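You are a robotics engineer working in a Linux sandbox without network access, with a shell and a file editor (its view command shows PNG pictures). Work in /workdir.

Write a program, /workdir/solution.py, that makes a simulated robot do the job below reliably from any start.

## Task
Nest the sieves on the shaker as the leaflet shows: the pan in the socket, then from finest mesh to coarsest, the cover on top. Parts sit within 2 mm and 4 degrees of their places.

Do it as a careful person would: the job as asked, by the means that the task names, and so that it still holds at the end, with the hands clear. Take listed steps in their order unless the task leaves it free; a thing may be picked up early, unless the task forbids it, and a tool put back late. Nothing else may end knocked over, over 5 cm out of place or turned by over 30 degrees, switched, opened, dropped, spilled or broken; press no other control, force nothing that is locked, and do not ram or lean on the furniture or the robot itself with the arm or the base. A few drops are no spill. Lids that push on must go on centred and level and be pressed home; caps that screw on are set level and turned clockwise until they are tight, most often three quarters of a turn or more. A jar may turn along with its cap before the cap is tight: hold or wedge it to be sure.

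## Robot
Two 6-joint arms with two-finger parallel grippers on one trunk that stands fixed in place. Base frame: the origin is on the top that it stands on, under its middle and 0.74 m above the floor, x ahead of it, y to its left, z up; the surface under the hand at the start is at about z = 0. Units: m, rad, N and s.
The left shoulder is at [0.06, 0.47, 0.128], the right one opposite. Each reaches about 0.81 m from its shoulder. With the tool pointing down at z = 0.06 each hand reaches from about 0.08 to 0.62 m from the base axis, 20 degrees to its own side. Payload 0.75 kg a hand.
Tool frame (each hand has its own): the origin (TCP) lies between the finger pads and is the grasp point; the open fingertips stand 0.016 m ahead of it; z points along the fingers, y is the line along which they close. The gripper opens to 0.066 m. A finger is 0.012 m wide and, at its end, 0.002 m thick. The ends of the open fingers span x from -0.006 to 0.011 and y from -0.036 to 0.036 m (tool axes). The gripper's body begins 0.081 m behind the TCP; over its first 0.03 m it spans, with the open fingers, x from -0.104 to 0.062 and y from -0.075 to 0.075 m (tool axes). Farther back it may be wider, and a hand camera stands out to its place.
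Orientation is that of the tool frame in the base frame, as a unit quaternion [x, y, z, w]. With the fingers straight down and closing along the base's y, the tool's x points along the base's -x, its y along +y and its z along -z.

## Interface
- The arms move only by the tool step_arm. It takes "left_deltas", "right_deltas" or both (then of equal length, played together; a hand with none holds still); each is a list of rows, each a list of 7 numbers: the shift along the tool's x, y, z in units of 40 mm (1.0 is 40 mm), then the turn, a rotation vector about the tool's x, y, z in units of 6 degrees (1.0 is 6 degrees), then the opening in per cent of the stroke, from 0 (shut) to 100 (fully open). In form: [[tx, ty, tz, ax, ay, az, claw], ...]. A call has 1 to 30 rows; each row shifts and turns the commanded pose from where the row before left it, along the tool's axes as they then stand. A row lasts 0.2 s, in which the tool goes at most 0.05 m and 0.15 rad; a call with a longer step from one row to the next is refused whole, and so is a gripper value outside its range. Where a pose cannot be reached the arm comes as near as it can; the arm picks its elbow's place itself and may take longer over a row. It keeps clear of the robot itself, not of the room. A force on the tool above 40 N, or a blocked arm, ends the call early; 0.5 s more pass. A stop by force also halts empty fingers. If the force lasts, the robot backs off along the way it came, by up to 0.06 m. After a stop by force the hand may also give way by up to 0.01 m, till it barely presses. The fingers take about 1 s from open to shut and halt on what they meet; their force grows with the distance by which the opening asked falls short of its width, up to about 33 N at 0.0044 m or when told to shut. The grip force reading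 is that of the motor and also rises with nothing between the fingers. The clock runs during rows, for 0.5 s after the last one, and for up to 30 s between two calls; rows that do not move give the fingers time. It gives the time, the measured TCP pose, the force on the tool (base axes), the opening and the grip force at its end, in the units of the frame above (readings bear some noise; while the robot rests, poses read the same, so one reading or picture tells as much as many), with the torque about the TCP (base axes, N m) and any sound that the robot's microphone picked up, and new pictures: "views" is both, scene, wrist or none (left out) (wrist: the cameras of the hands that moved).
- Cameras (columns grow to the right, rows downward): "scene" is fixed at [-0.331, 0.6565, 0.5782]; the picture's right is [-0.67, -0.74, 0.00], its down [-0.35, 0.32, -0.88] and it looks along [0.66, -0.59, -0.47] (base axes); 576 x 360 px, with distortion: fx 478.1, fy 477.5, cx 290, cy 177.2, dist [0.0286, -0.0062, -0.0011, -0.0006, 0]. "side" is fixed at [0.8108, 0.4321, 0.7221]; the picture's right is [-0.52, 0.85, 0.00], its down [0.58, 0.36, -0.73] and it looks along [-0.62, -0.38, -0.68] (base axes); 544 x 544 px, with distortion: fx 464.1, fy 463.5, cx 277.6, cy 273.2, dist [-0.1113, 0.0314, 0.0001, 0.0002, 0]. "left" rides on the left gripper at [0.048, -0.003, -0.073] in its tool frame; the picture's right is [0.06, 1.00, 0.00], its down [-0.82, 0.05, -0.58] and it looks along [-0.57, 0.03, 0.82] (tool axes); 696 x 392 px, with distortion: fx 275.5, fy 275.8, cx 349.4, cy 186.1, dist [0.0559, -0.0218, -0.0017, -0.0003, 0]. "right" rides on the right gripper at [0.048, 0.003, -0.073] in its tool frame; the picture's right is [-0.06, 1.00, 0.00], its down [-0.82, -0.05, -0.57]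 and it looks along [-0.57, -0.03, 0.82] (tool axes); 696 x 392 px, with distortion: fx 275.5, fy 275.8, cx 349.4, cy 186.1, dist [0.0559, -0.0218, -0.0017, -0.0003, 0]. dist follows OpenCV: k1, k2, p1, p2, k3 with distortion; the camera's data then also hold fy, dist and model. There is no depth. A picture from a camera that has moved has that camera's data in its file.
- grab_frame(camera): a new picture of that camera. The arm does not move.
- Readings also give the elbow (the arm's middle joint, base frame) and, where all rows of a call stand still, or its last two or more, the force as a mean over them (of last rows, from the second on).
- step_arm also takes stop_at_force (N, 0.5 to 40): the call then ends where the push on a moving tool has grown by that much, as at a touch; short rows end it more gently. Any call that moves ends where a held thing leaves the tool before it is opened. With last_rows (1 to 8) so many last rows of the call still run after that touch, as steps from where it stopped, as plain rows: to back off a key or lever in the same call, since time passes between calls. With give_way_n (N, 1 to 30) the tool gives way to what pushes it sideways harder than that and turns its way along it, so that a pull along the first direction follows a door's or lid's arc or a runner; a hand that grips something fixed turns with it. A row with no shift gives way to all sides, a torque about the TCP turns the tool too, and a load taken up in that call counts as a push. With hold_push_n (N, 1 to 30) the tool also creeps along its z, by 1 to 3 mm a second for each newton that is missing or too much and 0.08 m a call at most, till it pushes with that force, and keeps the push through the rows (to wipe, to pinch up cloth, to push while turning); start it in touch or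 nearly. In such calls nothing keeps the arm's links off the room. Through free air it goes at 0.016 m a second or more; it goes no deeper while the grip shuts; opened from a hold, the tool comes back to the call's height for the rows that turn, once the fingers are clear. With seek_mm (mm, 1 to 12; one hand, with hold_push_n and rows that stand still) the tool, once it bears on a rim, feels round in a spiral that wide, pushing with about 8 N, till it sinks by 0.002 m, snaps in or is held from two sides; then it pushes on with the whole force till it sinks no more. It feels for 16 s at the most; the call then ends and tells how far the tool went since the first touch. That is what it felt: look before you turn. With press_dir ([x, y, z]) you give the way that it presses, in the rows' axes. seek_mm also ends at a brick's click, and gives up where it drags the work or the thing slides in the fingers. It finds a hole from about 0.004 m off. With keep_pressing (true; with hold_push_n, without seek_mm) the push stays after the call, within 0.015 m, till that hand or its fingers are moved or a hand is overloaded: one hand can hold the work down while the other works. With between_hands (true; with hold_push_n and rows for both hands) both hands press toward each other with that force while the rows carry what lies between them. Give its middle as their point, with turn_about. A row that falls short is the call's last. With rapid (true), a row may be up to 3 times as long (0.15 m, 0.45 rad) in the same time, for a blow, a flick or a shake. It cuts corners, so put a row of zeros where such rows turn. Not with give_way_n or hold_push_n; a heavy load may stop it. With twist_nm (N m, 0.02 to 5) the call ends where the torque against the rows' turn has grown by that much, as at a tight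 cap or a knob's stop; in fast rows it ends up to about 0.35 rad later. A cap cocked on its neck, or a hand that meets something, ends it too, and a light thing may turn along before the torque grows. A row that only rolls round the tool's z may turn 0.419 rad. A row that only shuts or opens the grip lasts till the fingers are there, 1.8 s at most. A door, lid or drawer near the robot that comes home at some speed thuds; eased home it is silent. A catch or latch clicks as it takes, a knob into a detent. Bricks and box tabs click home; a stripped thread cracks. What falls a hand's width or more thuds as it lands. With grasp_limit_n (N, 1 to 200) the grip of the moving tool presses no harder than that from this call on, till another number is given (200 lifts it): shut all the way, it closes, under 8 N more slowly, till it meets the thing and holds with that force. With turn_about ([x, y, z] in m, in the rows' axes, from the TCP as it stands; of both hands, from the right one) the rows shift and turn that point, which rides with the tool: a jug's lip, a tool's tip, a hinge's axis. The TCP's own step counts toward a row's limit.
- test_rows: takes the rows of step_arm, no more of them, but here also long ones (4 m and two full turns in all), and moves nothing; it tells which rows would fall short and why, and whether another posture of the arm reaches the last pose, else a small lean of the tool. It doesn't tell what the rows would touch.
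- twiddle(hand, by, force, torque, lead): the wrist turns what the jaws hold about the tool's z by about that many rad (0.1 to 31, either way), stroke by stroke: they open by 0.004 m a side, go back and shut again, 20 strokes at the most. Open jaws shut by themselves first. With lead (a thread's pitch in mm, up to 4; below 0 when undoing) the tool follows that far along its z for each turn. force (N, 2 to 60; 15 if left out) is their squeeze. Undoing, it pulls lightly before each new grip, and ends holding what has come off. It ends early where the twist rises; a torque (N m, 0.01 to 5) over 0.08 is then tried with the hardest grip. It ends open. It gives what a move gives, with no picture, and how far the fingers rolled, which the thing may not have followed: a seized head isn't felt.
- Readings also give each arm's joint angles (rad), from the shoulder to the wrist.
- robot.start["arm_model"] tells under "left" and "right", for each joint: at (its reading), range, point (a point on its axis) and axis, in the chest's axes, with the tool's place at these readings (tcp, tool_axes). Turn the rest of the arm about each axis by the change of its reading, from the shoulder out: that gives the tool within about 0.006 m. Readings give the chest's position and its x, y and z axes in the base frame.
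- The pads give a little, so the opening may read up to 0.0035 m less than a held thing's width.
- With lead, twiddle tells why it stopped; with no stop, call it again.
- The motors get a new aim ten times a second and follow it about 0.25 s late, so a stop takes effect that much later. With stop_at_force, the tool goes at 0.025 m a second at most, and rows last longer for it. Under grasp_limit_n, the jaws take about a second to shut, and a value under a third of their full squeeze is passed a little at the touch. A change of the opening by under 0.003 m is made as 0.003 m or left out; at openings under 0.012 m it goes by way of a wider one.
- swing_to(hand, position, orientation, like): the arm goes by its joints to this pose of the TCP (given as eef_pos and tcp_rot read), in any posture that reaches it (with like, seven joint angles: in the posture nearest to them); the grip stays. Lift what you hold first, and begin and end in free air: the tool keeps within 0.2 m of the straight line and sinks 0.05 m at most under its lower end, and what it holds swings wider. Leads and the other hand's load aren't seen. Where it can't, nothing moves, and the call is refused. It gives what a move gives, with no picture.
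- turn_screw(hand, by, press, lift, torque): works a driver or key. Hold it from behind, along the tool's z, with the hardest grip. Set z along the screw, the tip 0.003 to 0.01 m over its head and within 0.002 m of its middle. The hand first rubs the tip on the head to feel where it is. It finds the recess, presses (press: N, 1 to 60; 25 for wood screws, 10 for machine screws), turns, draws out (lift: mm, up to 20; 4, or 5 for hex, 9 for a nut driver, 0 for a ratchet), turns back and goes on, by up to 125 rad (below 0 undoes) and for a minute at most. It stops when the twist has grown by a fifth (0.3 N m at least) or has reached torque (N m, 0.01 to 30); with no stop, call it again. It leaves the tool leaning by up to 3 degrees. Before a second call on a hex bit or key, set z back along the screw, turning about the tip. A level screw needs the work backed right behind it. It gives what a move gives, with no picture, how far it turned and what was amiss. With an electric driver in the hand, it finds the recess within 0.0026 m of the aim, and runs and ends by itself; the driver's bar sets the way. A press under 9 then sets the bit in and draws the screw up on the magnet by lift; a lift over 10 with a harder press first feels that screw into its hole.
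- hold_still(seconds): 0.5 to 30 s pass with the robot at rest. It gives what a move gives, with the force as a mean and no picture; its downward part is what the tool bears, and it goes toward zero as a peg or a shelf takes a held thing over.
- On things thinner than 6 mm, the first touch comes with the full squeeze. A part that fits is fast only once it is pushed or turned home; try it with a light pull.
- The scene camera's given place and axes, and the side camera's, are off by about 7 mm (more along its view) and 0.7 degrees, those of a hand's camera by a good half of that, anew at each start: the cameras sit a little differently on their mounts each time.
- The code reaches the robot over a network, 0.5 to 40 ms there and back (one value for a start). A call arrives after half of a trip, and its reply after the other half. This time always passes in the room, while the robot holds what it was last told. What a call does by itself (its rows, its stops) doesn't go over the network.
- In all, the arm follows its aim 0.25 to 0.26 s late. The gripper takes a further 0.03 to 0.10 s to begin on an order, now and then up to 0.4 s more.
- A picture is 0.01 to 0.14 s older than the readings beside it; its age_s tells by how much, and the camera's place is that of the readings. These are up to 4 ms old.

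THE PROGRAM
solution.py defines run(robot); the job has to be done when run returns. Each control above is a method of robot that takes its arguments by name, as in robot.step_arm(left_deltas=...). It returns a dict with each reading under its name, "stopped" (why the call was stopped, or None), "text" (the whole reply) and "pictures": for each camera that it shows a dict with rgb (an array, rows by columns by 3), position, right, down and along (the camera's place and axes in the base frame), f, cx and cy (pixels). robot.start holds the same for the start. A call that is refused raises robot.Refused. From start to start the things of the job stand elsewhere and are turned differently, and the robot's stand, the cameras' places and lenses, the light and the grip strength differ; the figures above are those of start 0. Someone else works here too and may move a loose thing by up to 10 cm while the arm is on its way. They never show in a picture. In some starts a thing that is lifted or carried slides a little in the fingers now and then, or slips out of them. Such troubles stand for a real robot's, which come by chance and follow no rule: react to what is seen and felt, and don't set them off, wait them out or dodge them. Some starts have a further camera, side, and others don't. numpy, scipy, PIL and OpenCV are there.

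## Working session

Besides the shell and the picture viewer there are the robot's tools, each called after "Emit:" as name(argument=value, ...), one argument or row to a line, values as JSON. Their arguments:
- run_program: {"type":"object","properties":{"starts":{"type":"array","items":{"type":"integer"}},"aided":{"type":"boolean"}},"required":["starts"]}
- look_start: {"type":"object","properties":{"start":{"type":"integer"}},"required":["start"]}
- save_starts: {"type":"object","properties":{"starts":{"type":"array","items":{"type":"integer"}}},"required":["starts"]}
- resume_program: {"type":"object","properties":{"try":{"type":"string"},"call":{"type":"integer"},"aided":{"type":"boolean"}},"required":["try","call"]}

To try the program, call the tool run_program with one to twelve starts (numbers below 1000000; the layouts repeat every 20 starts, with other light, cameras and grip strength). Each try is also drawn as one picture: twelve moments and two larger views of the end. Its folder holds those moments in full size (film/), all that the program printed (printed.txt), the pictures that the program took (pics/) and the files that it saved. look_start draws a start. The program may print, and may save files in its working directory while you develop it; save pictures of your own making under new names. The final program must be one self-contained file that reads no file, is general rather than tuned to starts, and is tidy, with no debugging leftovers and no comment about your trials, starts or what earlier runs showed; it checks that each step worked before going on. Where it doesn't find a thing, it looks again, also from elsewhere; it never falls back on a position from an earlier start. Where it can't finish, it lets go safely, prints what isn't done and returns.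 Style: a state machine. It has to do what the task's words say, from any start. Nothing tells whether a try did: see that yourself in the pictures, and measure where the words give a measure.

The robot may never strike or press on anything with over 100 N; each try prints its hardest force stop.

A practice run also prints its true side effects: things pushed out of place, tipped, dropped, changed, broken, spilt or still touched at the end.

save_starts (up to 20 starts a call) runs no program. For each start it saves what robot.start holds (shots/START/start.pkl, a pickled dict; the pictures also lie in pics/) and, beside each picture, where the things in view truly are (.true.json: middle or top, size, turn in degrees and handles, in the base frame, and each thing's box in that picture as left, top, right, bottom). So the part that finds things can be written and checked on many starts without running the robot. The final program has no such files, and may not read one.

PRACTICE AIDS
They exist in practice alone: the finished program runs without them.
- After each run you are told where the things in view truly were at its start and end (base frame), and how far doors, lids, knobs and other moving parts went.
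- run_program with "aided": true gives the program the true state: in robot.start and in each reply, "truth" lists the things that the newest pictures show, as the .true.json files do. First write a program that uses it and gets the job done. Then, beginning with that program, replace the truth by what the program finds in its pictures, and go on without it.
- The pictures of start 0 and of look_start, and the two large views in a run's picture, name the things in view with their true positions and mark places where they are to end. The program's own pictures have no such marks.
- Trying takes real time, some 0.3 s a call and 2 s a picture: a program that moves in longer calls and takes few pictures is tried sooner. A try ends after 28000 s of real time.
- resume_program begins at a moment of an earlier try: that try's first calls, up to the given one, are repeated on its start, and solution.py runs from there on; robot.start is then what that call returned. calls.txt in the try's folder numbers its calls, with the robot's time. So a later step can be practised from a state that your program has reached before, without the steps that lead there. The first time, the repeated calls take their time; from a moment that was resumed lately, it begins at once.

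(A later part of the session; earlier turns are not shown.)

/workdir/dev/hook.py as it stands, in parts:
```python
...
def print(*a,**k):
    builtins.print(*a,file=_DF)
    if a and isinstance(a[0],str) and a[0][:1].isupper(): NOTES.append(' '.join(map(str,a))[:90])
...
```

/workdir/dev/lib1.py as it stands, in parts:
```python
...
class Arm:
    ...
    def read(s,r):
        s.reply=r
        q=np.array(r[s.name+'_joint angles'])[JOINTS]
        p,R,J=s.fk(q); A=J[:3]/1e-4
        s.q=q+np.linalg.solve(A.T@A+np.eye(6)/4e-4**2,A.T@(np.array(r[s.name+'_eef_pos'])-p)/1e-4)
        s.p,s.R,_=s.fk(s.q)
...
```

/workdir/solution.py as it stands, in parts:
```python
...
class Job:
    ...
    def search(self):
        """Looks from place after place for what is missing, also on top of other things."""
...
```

```bash
cd /workdir && python3 dev/final.py runs/036_start1{36,37,38,39,40,41,42,43,44,45,46,47} 2>&1 | cut -c1-200; cat runs/036_start143/printed.txt
```

```text
runs/036_start136 41 ['638_left', '647_left', '653_left', '656_right']
653 (-0.3,-0.1) (0.1,-0.5) (0.6,-0.6) (0.7,-0.6) (0.6,-0.3) (0.3,-0.3) (-0.2,-0.4) (0.0,0.2) (-0.1,-0.1)
runs/036_start137 56 ['682_left', '692_left', '698_left', '701_right']
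698 (-0.4,0.1) (-0.4,0.2) (0.2,0.3) (0.5,0.5) (0.1,0.4) (-0.1,0.2) (0.3,0.6) (-0.1,-0.0) (-0.3,-0.2)
runs/036_start138 44 ['560_left', '571_left', '577_left', '580_right']
577 (0.3,-0.5) (0.2,-0.5) (0.1,-0.2) (0.6,-0.3) (0.5,-0.1) (0.3,0.2) (-0.5,0.1) (-1.0,-0.1) (-1.0,-0.1)
runs/036_start139 40 ['585_left', '592_left', '598_left', '601_right']
598 (0.6,-0.3) (0.6,-0.1) (0.3,0.2) (-0.1,0.2) (-0.2,0.1) (-0.3,-0.2) (0.3,-0.1) (0.4,-0.5) (0.3,0.3)
runs/036_start140 41 ['608_left', '616_left', '622_left', '626_right']
622 (0.4,0.4) (0.4,0.3) (0.9,0.3) (0.9,0.2) (0.8,0.4) (0.1,0.5) (0.1,0.4) (0.2,0.6) (0.4,0.1)
runs/036_start141 43 ['604_left', '612_left', '618_left', '621_right']
618 (0.1,-0.0) (0.1,-0.2) (0.2,-0.3) (0.3,-0.3) (-0.2,-0.3) (-0.6,-0.2) (-0.1,-0.3) (-0.0,0.6) (-0.6,0.2)
runs/036_start142 42 ['565_left', '581_left', '587_left', '590_right']
587 (0.1,0.1) (0.1,0.2) (0.0,0.3) (0.2,0.3) (0.3,0.0) (0.2,0.1) (-0.1,0.2) (-0.1,-0.0) (-0.2,0.0)
runs/036_start143 47 ['570_left', '581_left', '587_left', '591_right']
587 (-0.5,-0.7) (-0.6,-0.6) (-0.5,-0.6) (-0.3,-1.0) (-0.1,-1.1) (-0.1,-0.8) (-0.0,-0.5) (-0.9,-0.7) (-0.6,-0.2)
runs/036_start144 43 ['554_left', '565_left', '571_left', '575_right']
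571 (-0.1,0.0) (-0.2,-0.4) (0.4,0.3) (0.4,0.3) (0.3,0.3) (0.2,0.2) (0.3,0.3) (0.4,0.0) (-0.1,-0.1)
runs/036_start145 42 ['530_left', '539_left', '545_left', '548_right']
545 (0.5,-0.3) (0.4,-0.6) (0.2,-0.5) (0.0,-0.1) (0.2,0.1) (0.5,-0.1) (0.4,-0.2) (0.1,-0.0) (0.1,-0.7)
runs/036_start146 41 ['578_left', '587_left', '593_left', '597_right']
593 (-0.1,-0.1) (-0.4,-0.2) (-0.1,-0.1) (0.4,-0.2) (0.2,-0.3) (-0.2,-0.3) (0.5,0.1) (-0.4,-0.7) (-0.3,-0.3)
runs/036_start147 43 ['540_left', '548_left', '554_left', '557_right']
554 (0.6,0.4) (0.6,0.5) (0.3,-0.0) (0.4,-0.2) (0.3,-0.0) (-0.0,-0.3) (-0.2,0.1) (0.3,0.4) (0.0,0.1)
```

View /workdir/runs/036_start143/film.png

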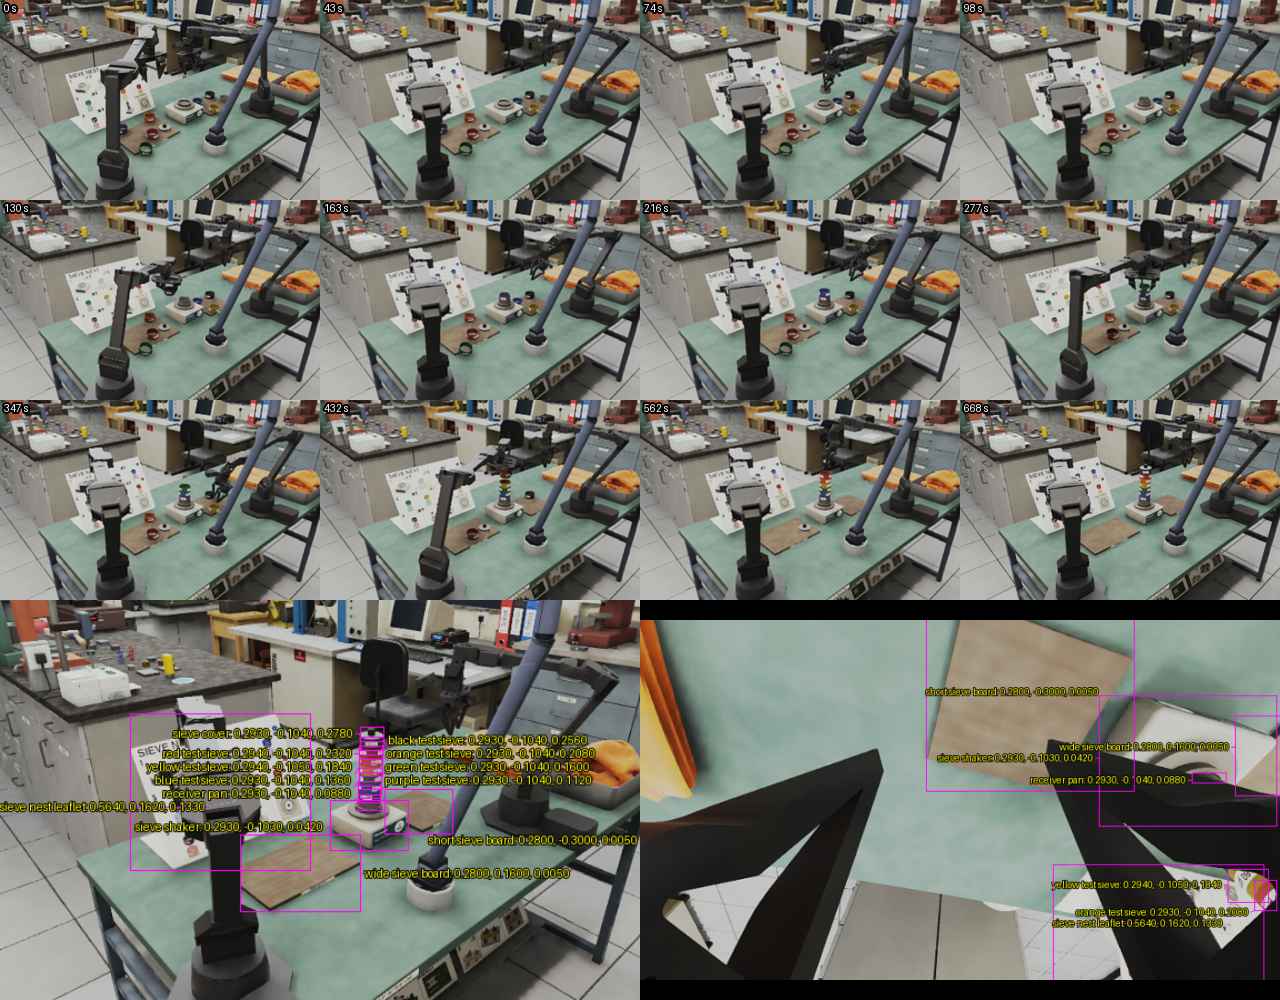

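View /workdir/runs/036_start141/film.png

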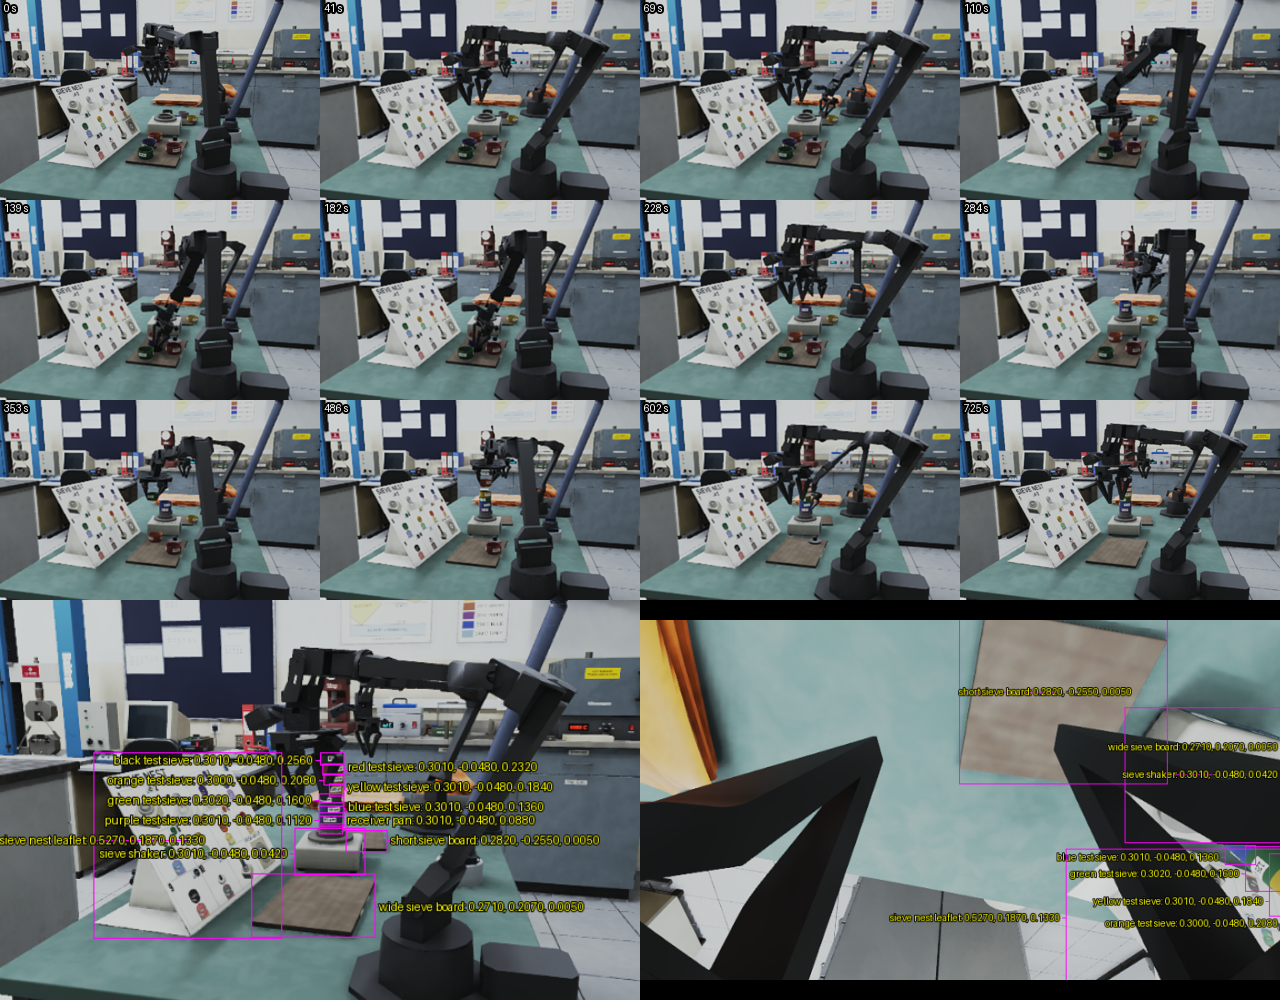

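Emit:
run_program(
  starts=[148,149,150,151,152,153,154,155],
)

```text
start 148: the program ran to its end; ended at 630 s after 515 calls; force stops 0; side effects: none; picture: runs/037_start148/film.png
truly, at the start (base frame, m): sieve shaker middle [0.296, -0.052, 0.042], turned -90.0 degrees; receiver pan middle [0.201, -0.287, 0.026], turned 37.0 degrees; purple test sieve middle [0.166, 0.301, 0.022], turned -33.0 degrees; blue test sieve middle [0.333, -0.191, 0.026], turned 87.0 degrees; green test sieve middle [0.313, 0.302, 0.026], turned 129.0 degrees; yellow test sieve middle [0.237, -0.205, 0.026], turned -90.0 degrees; orange test sieve middle [0.312, 0.129, 0.026], turned -91.0 degrees; red test sieve middle [0.227, 0.218, 0.026], turned -91.0 degrees; black test sieve middle [0.359, -0.342, 0.022], turned -167.0 degrees; sieve cover middle [0.226, 0.13, 0.024], turned -91.0 degrees; wide sieve board middle [0.27, 0.217, 0.005], turned -91.0 degrees; sieve nest leaflet middle [0.505, 0.224, 0.133], turned -88.0 degrees; short sieve board middle [0.28, -0.25, 0.005], turned -90.0 degrees
truly, at the end (base frame, m): sieve shaker middle [0.296, -0.052, 0.042], turned -90.0 degrees; receiver pan middle [0.296, -0.052, 0.088], turned 45.0 degrees; purple test sieve middle [0.296, -0.052, 0.112], turned 63.0 degrees; blue test sieve middle [0.296, -0.052, 0.136], turned 72.0 degrees; green test sieve middle [0.295, -0.053, 0.16], turned 128.0 degrees; yellow test sieve middle [0.296, -0.052, 0.184], turned -86.0 degrees; orange test sieve middle [0.295, -0.052, 0.208], turned -134.0 degrees; red test sieve middle [0.295, -0.053, 0.232], turned -70.0 degrees; black test sieve middle [0.296, -0.053, 0.256], turned -90.0 degrees; sieve cover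 middle [0.296, -0.053, 0.278], turned -63.0 degrees; short sieve board middle [0.279, -0.25, 0.005], turned -90.0 degrees; wide sieve board middle [0.27, 0.217, 0.005], turned -91.0 degrees; sieve nest leaflet middle [0.505, 0.224, 0.133], turned -88.0 degrees

start 149: the program ran to its end; ended at 753 s after 647 calls; force stops 0; side effects: none; picture: runs/037_start149/film.png
truly, at the start (base frame, m): sieve shaker middle [0.284, -0.028, 0.042], turned 101.0 degrees; receiver pan middle [0.232, -0.297, 0.024], turned 161.0 degrees; purple test sieve middle [0.446, 0.231, 0.017], turned 106.0 degrees; blue test sieve middle [0.426, -0.149, 0.021], turned 56.0 degrees; green test sieve middle [0.246, 0.298, 0.026], turned 150.0 degrees; yellow test sieve middle [0.266, -0.179, 0.026], turned 2.0 degrees; orange test sieve middle [0.373, 0.122, 0.026], turned -90.0 degrees; red test sieve middle [0.342, 0.217, 0.026], turned -12.0 degrees; black test sieve middle [0.356, -0.281, 0.026], turned 86.0 degrees; sieve cover middle [0.287, 0.122, 0.024], turned -90.0 degrees; wide sieve board middle [0.33, 0.21, 0.005], turned -90.0 degrees; short sieve board middle [0.33, -0.25, 0.005], turned -90.0 degrees; sieve nest leaflet middle [0.608, 0.214, 0.133], turned -89.0 degrees
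truly, at the end (base frame, m): sieve shaker middle [0.284, -0.028, 0.042], turned 101.0 degrees; receiver pan middle [0.284, -0.028, 0.088], turned -162.0 degrees; purple test sieve middle [0.284, -0.028, 0.112], turned 70.0 degrees; blue test sieve middle [0.284, -0.028, 0.136], turned 77.0 degrees; green test sieve middle [0.284, -0.028, 0.16], turned 148.0 degrees; yellow test sieve middle [0.284, -0.027, 0.184], turned 20.0 degrees; orange test sieve middle [0.284, -0.028, 0.208], turned -134.0 degrees; red test sieve middle [0.284, -0.027, 0.232], turned -4.0 degrees; black test sieve middle [0.284, -0.028, 0.256], turned 146.0 degrees; sieve cover middle [0.285, -0.027, 0.278], turned -73.0 degrees; short sieve board middle [0.33, -0.25, 0.005], turned -90.0 degrees; wide sieve board middle [0.327, 0.21, 0.005], turned -89.0 degrees; sieve nest leaflet middle [0.608, 0.214, 0.133], turned -89.0 degrees
A move ended early: stopped in row 11 (right hand): the held thing left the tool; the commanded pose is now the measured one
The yellow part has left the fingers.

start 150: the program ran to its end; ended at 720 s after 586 calls; force stops 0; side effects: none; picture: runs/037_start150/film.png
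truly, at the start (base frame, m): sieve shaker middle [0.345, -0.092, 0.042], turned -95.0 degrees; receiver pan middle [0.282, -0.376, 0.026], turned 82.0 degrees; purple test sieve middle [0.378, 0.18, 0.026], turned -74.0 degrees; blue test sieve middle [0.431, -0.242, 0.023], turned 122.0 degrees; green test sieve middle [0.263, 0.231, 0.026], turned -60.0 degrees; yellow test sieve middle [0.25, -0.236, 0.026], turned -49.0 degrees; orange test sieve middle [0.39, 0.077, 0.026], turned -88.0 degrees; red test sieve middle [0.397, 0.265, 0.026], turned -160.0 degrees; black test sieve middle [0.369, -0.357, 0.026], turned 22.0 degrees; sieve cover middle [0.287, 0.082, 0.024], turned -155.0 degrees; wide sieve board middle [0.344, 0.163, 0.005], turned -88.0 degrees; sieve nest leaflet middle [0.572, 0.148, 0.133], turned -87.0 degrees; short sieve board middle [0.33, -0.3, 0.005], turned -90.0 degrees
truly, at the end (base frame, m): sieve shaker middle [0.345, -0.092, 0.042], turned -95.0 degrees; receiver pan middle [0.345, -0.092, 0.088], turned 148.0 degrees; purple test sieve middle [0.345, -0.091, 0.112], turned -126.0 degrees; blue test sieve middle [0.345, -0.092, 0.136], turned 145.0 degrees; green test sieve middle [0.345, -0.092, 0.16], turned -45.0 degrees; yellow test sieve middle [0.345, -0.092, 0.184], turned -48.0 degrees; orange test sieve middle [0.345, -0.092, 0.208], turned -72.0 degrees; red test sieve middle [0.346, -0.091, 0.232], turned -162.0 degrees; black test sieve middle [0.345, -0.092, 0.256], turned 76.0 degrees; sieve cover middle [0.345, -0.092, 0.278], turned -129.0 degrees; short sieve board middle [0.329, -0.301, 0.005], turned -90.0 degrees; wide sieve board middle [0.344, 0.163, 0.005], turned -88.0 degrees; sieve nest leaflet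 middle [0.572, 0.148, 0.133], turned -87.0 degrees
truly, parts that move: brown sample box right lid wing turns from 90 (shut) to 0 (open) degrees: 0 at the start, 0 to 0 on the way, 0 at the end; brown sample box right back ear turns from 90 (shut) to 0 (open) degrees: 0 at the start, 0 to 0 on the way, 0 at the end; brown sample box right side turns from 90 (shut) to 0 (open) degrees: 0 at the start, 0 to 0 on the way, 0 at the end; brown sample box right front ear turns from 90 (shut) to 0 (open) degrees: -0 at the start, -0 to -0 on the way, -0 at the end

start 151: the program ran to its end; ended at 666 s after 542 calls; force stops 0; side effects: none; picture: runs/037_start151/film.png
truly, at the start (base frame, m): sieve shaker middle [0.34, -0.039, 0.042], turned 106.0 degrees; receiver pan middle [0.283, -0.333, 0.026], turned -179.0 degrees; purple test sieve middle [0.39, 0.249, 0.026], turned 31.0 degrees; blue test sieve middle [0.349, -0.207, 0.026], turned 0.0 degrees; green test sieve middle [0.229, 0.289, 0.023], turned -97.0 degrees; yellow test sieve middle [0.257, -0.253, 0.026], turned 84.0 degrees; orange test sieve middle [0.409, 0.115, 0.026], turned 47.0 degrees; red test sieve middle [0.287, 0.21, 0.026], turned -90.0 degrees; black test sieve middle [0.378, -0.305, 0.026], turned -94.0 degrees; sieve cover middle [0.287, 0.122, 0.024], turned -90.0 degrees; wide sieve board middle [0.33, 0.21, 0.005], turned -90.0 degrees; short sieve board middle [0.338, -0.257, 0.005], turned -94.0 degrees; sieve nest leaflet middle [0.581, 0.259, 0.133], turned -92.0 degrees
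truly, at the end (base frame, m): sieve shaker middle [0.34, -0.039, 0.042], turned 106.0 degrees; receiver pan middle [0.34, -0.039, 0.088], turned -170.0 degrees; purple test sieve middle [0.34, -0.039, 0.112], turned 14.0 degrees; blue test sieve middle [0.34, -0.04, 0.136], turned 24.0 degrees; green test sieve middle [0.339, -0.04, 0.16], turned -165.0 degrees; yellow test sieve middle [0.339, -0.04, 0.184], turned 94.0 degrees; orange test sieve middle [0.34, -0.04, 0.208], turned 50.0 degrees; red test sieve middle [0.34, -0.039, 0.232], turned -156.0 degrees; black test sieve middle [0.34, -0.04, 0.256], turned -34.0 degrees; sieve cover middle [0.34, -0.04, 0.278], turned -67.0 degrees; short sieve board middle [0.338, -0.257, 0.005], turned -94.0 degrees; wide sieve board middle [0.33, 0.21, 0.005], turned -90.0 degrees; sieve nest leaflet middle [0.581, 0.259, 0.133], turned -92.0 degrees

start 152: the program ran to its end; ended at 670 s after 555 calls; force stops 0; side effects: none; picture: runs/037_start152/film.png
truly, at the start (base frame, m): sieve shaker middle [0.286, -0.041, 0.042], turned 7.0 degrees; receiver pan middle [0.215, -0.34, 0.026], turned 50.0 degrees; purple test sieve middle [0.366, 0.203, 0.022], turned 72.0 degrees; blue test sieve middle [0.367, -0.19, 0.026], turned -67.0 degrees; green test sieve middle [0.269, 0.311, 0.026], turned -169.0 degrees; yellow test sieve middle [0.238, -0.226, 0.026], turned 105.0 degrees; orange test sieve middle [0.3, 0.122, 0.026], turned -94.0 degrees; red test sieve middle [0.164, 0.288, 0.022], turned -133.0 degrees; black test sieve middle [0.322, -0.312, 0.026], turned -93.0 degrees; sieve cover middle [0.267, 0.214, 0.024], turned -164.0 degrees; short sieve board middle [0.28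, -0.25, 0.005], turned -90.0 degrees; wide sieve board middle [0.264, 0.213, 0.005], turned -94.0 degrees; sieve nest leaflet middle [0.557, 0.26, 0.133], turned -88.0 degrees
truly, at the end (base frame, m): sieve shaker middle [0.286, -0.041, 0.042], turned 7.0 degrees; receiver pan middle [0.286, -0.041, 0.088], turned 75.0 degrees; purple test sieve middle [0.286, -0.041, 0.112], turned 45.0 degrees; blue test sieve middle [0.286, -0.041, 0.136], turned -46.0 degrees; green test sieve middle [0.287, -0.041, 0.16], turned 142.0 degrees; yellow test sieve middle [0.287, -0.041, 0.184], turned 114.0 degrees; orange test sieve middle [0.286, -0.041, 0.208], turned -75.0 degrees; red test sieve middle [0.287, -0.041, 0.232], turned -60.0 degrees; black test sieve middle [0.287, -0.041, 0.256], turned -42.0 degrees; sieve cover middle [0.286, -0.041, 0.278], turned 161.0 degrees; short sieve board middle [0.28, -0.25, 0.005], turned -90.0 degrees; wide sieve board middle [0.264, 0.213, 0.005], turned -94.0 degrees; sieve nest leaflet middle [0.557, 0.26, 0.133], turned -88.0 degrees

start 153: the program ran to its end; ended at 742 s after 606 calls; force stops 0; side effects: none; picture: runs/037_start153/film.png
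truly, at the start (base frame, m): sieve shaker middle [0.279, -0.044, 0.042], turned 89.0 degrees; receiver pan middle [0.182, -0.335, 0.023], turned -56.0 degrees; purple test sieve middle [0.391, 0.153, 0.021], turned -17.0 degrees; blue test sieve middle [0.386, -0.248, 0.024], turned -130.0 degrees; green test sieve middle [0.232, 0.309, 0.026], turned -87.0 degrees; yellow test sieve middle [0.29, -0.211, 0.026], turned -14.0 degrees; orange test sieve middle [0.351, 0.323, 0.026], turned 162.0 degrees; red test sieve middle [0.27, 0.221, 0.026], turned -169.0 degrees; black test sieve middle [0.365, -0.352, 0.022], turned -105.0 degrees; sieve cover middle [0.3, 0.136, 0.024], turned 0.0 degrees; short sieve board middle [0.288, -0.256, 0.005], turned -95.0 degrees; wide sieve board middle [0.279, 0.223, 0.005], turned -87.0 degrees; sieve nest leaflet middle [0.561, 0.246, 0.133], turned -89.0 degrees
truly, at the end (base frame, m): sieve shaker middle [0.279, -0.044, 0.042], turned 89.0 degrees; receiver pan middle [0.279, -0.044, 0.088], turned -162.0 degrees; purple test sieve middle [0.279, -0.045, 0.112], turned -59.0 degrees; blue test sieve middle [0.279, -0.044, 0.136], turned -101.0 degrees; green test sieve middle [0.279, -0.045, 0.16], turned -90.0 degrees; yellow test sieve middle [0.279, -0.044, 0.184], turned -4.0 degrees; orange test sieve middle [0.279, -0.045, 0.208], turned 152.0 degrees; red test sieve middle [0.279, -0.045, 0.232], turned -157.0 degrees; black test sieve middle [0.279, -0.044, 0.256], turned -162.0 degrees; sieve cover middle [0.279, -0.045, 0.278], turned 17.0 degrees; short sieve board middle [0.287, -0.256, 0.005], turned -94.0 degrees; wide sieve board middle [0.279, 0.223, 0.005], turned -87.0 degrees; sieve nest leaflet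 middle [0.561, 0.246, 0.133], turned -89.0 degrees
A move ended early: stopped in row 5 (right hand): the held thing left the tool; the commanded pose is now the measured one
The black part has left the fingers.

start 154: the program ran to its end; ended at 677 s after 565 calls; force stops 0; side effects: none; picture: runs/037_start154/film.png
truly, at the start (base frame, m): sieve shaker middle [0.35, -0.09, 0.042], turned -90.0 degrees; receiver pan middle [0.253, -0.323, 0.026], turned -146.0 degrees; purple test sieve middle [0.397, 0.271, 0.026], turned 118.0 degrees; blue test sieve middle [0.369, -0.224, 0.026], turned 56.0 degrees; green test sieve middle [0.222, 0.241, 0.021], turned -24.0 degrees; yellow test sieve middle [0.237, -0.215, 0.022], turned 26.0 degrees; orange test sieve middle [0.373, 0.072, 0.026], turned -90.0 degrees; red test sieve middle [0.362, 0.178, 0.026], turned 100.0 degrees; black test sieve middle [0.422, -0.376, 0.023], turned 45.0 degrees; sieve cover middle [0.287, 0.072, 0.024], turned -90.0 degrees; wide sieve board middle [0.33, 0.16, 0.005], turned -90.0 degrees; short sieve board middle [0.33, -0.3, 0.005], turned -90.0 degrees; sieve nest leaflet middle [0.605, 0.214, 0.133], turned -92.0 degrees
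truly, at the end (base frame, m): sieve shaker middle [0.35, -0.09, 0.042], turned -90.0 degrees; receiver pan middle [0.35, -0.09, 0.088], turned -130.0 degrees; purple test sieve middle [0.351, -0.09, 0.112], turned 116.0 degrees; blue test sieve middle [0.351, -0.09, 0.136], turned 30.0 degrees; green test sieve middle [0.35, -0.09, 0.16], turned -59.0 degrees; yellow test sieve middle [0.35, -0.09, 0.184], turned -28.0 degrees; orange test sieve middle [0.35, -0.09, 0.208], turned -131.0 degrees; red test sieve middle [0.35, -0.09, 0.232], turned 112.0 degrees; black test sieve middle [0.35, -0.09, 0.256], turned 82.0 degrees; sieve cover middle [0.349, -0.09, 0.278], turned -128.0 degrees; short sieve board middle [0.328, -0.299, 0.005], turned -90.0 degrees; wide sieve board middle [0.33, 0.16, 0.005], turned -90.0 degrees; sieve nest leaflet middle [0.605, 0.214, 0.133], turned -92.0 degrees

start 155: the program ran to its end; ended at 633 s after 513 calls; force stops 0; side effects: none; picture: runs/037_start155/film.png
truly, at the start (base frame, m): sieve shaker middle [0.335, -0.055, 0.042], turned -90.0 degrees; receiver pan middle [0.271, -0.321, 0.026], turned 168.0 degrees; purple test sieve middle [0.288, 0.206, 0.026], turned -161.0 degrees; blue test sieve middle [0.326, -0.215, 0.026], turned -18.0 degrees; green test sieve middle [0.321, 0.314, 0.026], turned -25.0 degrees; yellow test sieve middle [0.231, -0.185, 0.023], turned 113.0 degrees; orange test sieve middle [0.373, 0.122, 0.026], turned -90.0 degrees; red test sieve middle [0.404, 0.318, 0.026], turned -179.0 degrees; black test sieve middle [0.369, -0.327, 0.026], turned -73.0 degrees; sieve cover middle [0.287, 0.122, 0.024], turned -90.0 degrees; short sieve board middle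 [0.33, -0.25, 0.005], turned -90.0 degrees; wide sieve board middle [0.33, 0.21, 0.005], turned -90.0 degrees; sieve nest leaflet middle [0.593, 0.203, 0.133], turned -92.0 degrees
truly, at the end (base frame, m): sieve shaker middle [0.335, -0.055, 0.042], turned -90.0 degrees; receiver pan middle [0.335, -0.055, 0.088], turned -169.0 degrees; purple test sieve middle [0.335, -0.055, 0.112], turned -145.0 degrees; blue test sieve middle [0.335, -0.055, 0.136], turned -5.0 degrees; green test sieve middle [0.335, -0.055, 0.16], turned -86.0 degrees; yellow test sieve middle [0.334, -0.055, 0.184], turned 141.0 degrees; orange test sieve middle [0.334, -0.055, 0.208], turned -79.0 degrees; red test sieve middle [0.335, -0.056, 0.232], turned 172.0 degrees; black test sieve middle [0.335, -0.055, 0.256], turned -11.0 degrees; sieve cover middle [0.334, -0.055, 0.278], turned -68.0 degrees; short sieve board middle [0.33, -0.25, 0.005], turned -90.0 degrees; wide sieve board middle [0.33, 0.21, 0.005], turned -90.0 degrees; sieve nest leaflet middle [0.593, 0.203, 0.133], turned -92.0 degrees
```

```bash
cd /workdir && python3 dev/final.py runs/037_start1{48,49,50,51,52,53,54,55} 2>&1 | cut -c1-200; cmp solution.py tmp/solution_v9.py && echo same; grep -c "left the fingers" runs/03[67]_start*/printed.txt | grep -v ":0"; grep -h "Not " runs/03[67]_start*/printed.txt; python3 - <<'E'
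import ast,re
s=open('/workdir/solution.py').read(); t=ast.parse(s)
names=[n.name for n in ast.walk(t) if isinstance(n,(ast.FunctionDef,ast.ClassDef))]+[x.id for n in t.body if isinstance(n,ast.Assign) for g in n.targets for x in ast.walk(g) if isinstance(x,ast.Name)]
print('unused:',[n for n in names if len(re.findall(r'\b'+n+r'\b',s))<2 and n!='__init__'])
print([l for l in s.splitlines() if re.search(r'debug|trial|TODO|\bstart \d|earlier run',l,re.I)])
E
```

```text
runs/037_start148 42 ['538_left', '548_left', '554_left', '557_right']
554 (0.6,0.0) (0.8,0.2) (0.2,-0.0) (0.0,-0.2) (0.3,0.2) (0.0,0.1) (0.2,-0.1) (1.0,0.5) (1.5,0.3)
runs/037_start149 42 ['677_left', '684_left', '690_left', '693_right']
690 (0.1,0.4) (0.1,0.3) (-0.3,0.1) (-0.2,0.5) (-0.1,0.2) (-0.4,0.2) (-0.1,0.5) (0.2,0.3) (0.5,0.3)
runs/037_start150 47 ['611_left', '619_left', '625_left', '628_right']
625 (-0.4,0.8) (-0.2,0.8) (0.8,0.6) (0.7,0.8) (0.3,0.9) (0.6,0.9) (0.9,1.2) (0.6,1.0) (1.5,1.0)
runs/037_start151 43 ['567_left', '576_left', '582_left', '586_right']
582 (0.2,0.2) (0.2,0.2) (-0.4,-0.5) (-0.5,-0.7) (-0.5,-0.8) (-0.1,-0.3) (0.5,0.2) (-0.4,-0.9) (0.1,-0.8)
runs/037_start152 44 ['586_right', '590_right', '596_right', '600_left']
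596 (0.1,-0.5) (0.1,-0.4) (0.2,-0.1) (0.3,-0.6) (0.1,-0.5) (-0.3,-0.7) (-0.1,-0.7) (-0.1,-0.5) (-0.5,-0.8)
runs/037_start153 43 ['631_left', '641_left', '647_left', '650_right']
647 (0.2,-0.2) (0.2,-0.2) (0.8,-0.1) (0.6,-0.0) (0.4,0.1) (0.4,-0.4) (0.3,-0.1) (0.6,0.3) (1.0,-0.1)
runs/037_start154 45 ['589_left', '599_left', '605_left', '608_right']
605 (-0.1,0.7) (0.8,-0.2) (-0.2,0.2) (-0.4,0.0) (-0.2,-0.1) (-0.2,-0.2) (-0.3,0.2) (-0.3,0.2) (-0.6,0.0)
runs/037_start155 42 ['531_left', '547_left', '553_left', '557_right']
553 (0.2,0.2) (0.5,0.2) (0.2,0.0) (0.1,-0.1) (-0.4,-0.3) (-0.4,-0.3) (-0.2,-0.7) (-0.2,-0.1) (-0.7,-0.5)
same
runs/036_start136/printed.txt:2
runs/036_start139/printed.txt:1
runs/036_start140/printed.txt:1
runs/036_start141/printed.txt:2
runs/037_start149/printed.txt:1
runs/037_start153/printed.txt:1
unused: []
[]
```

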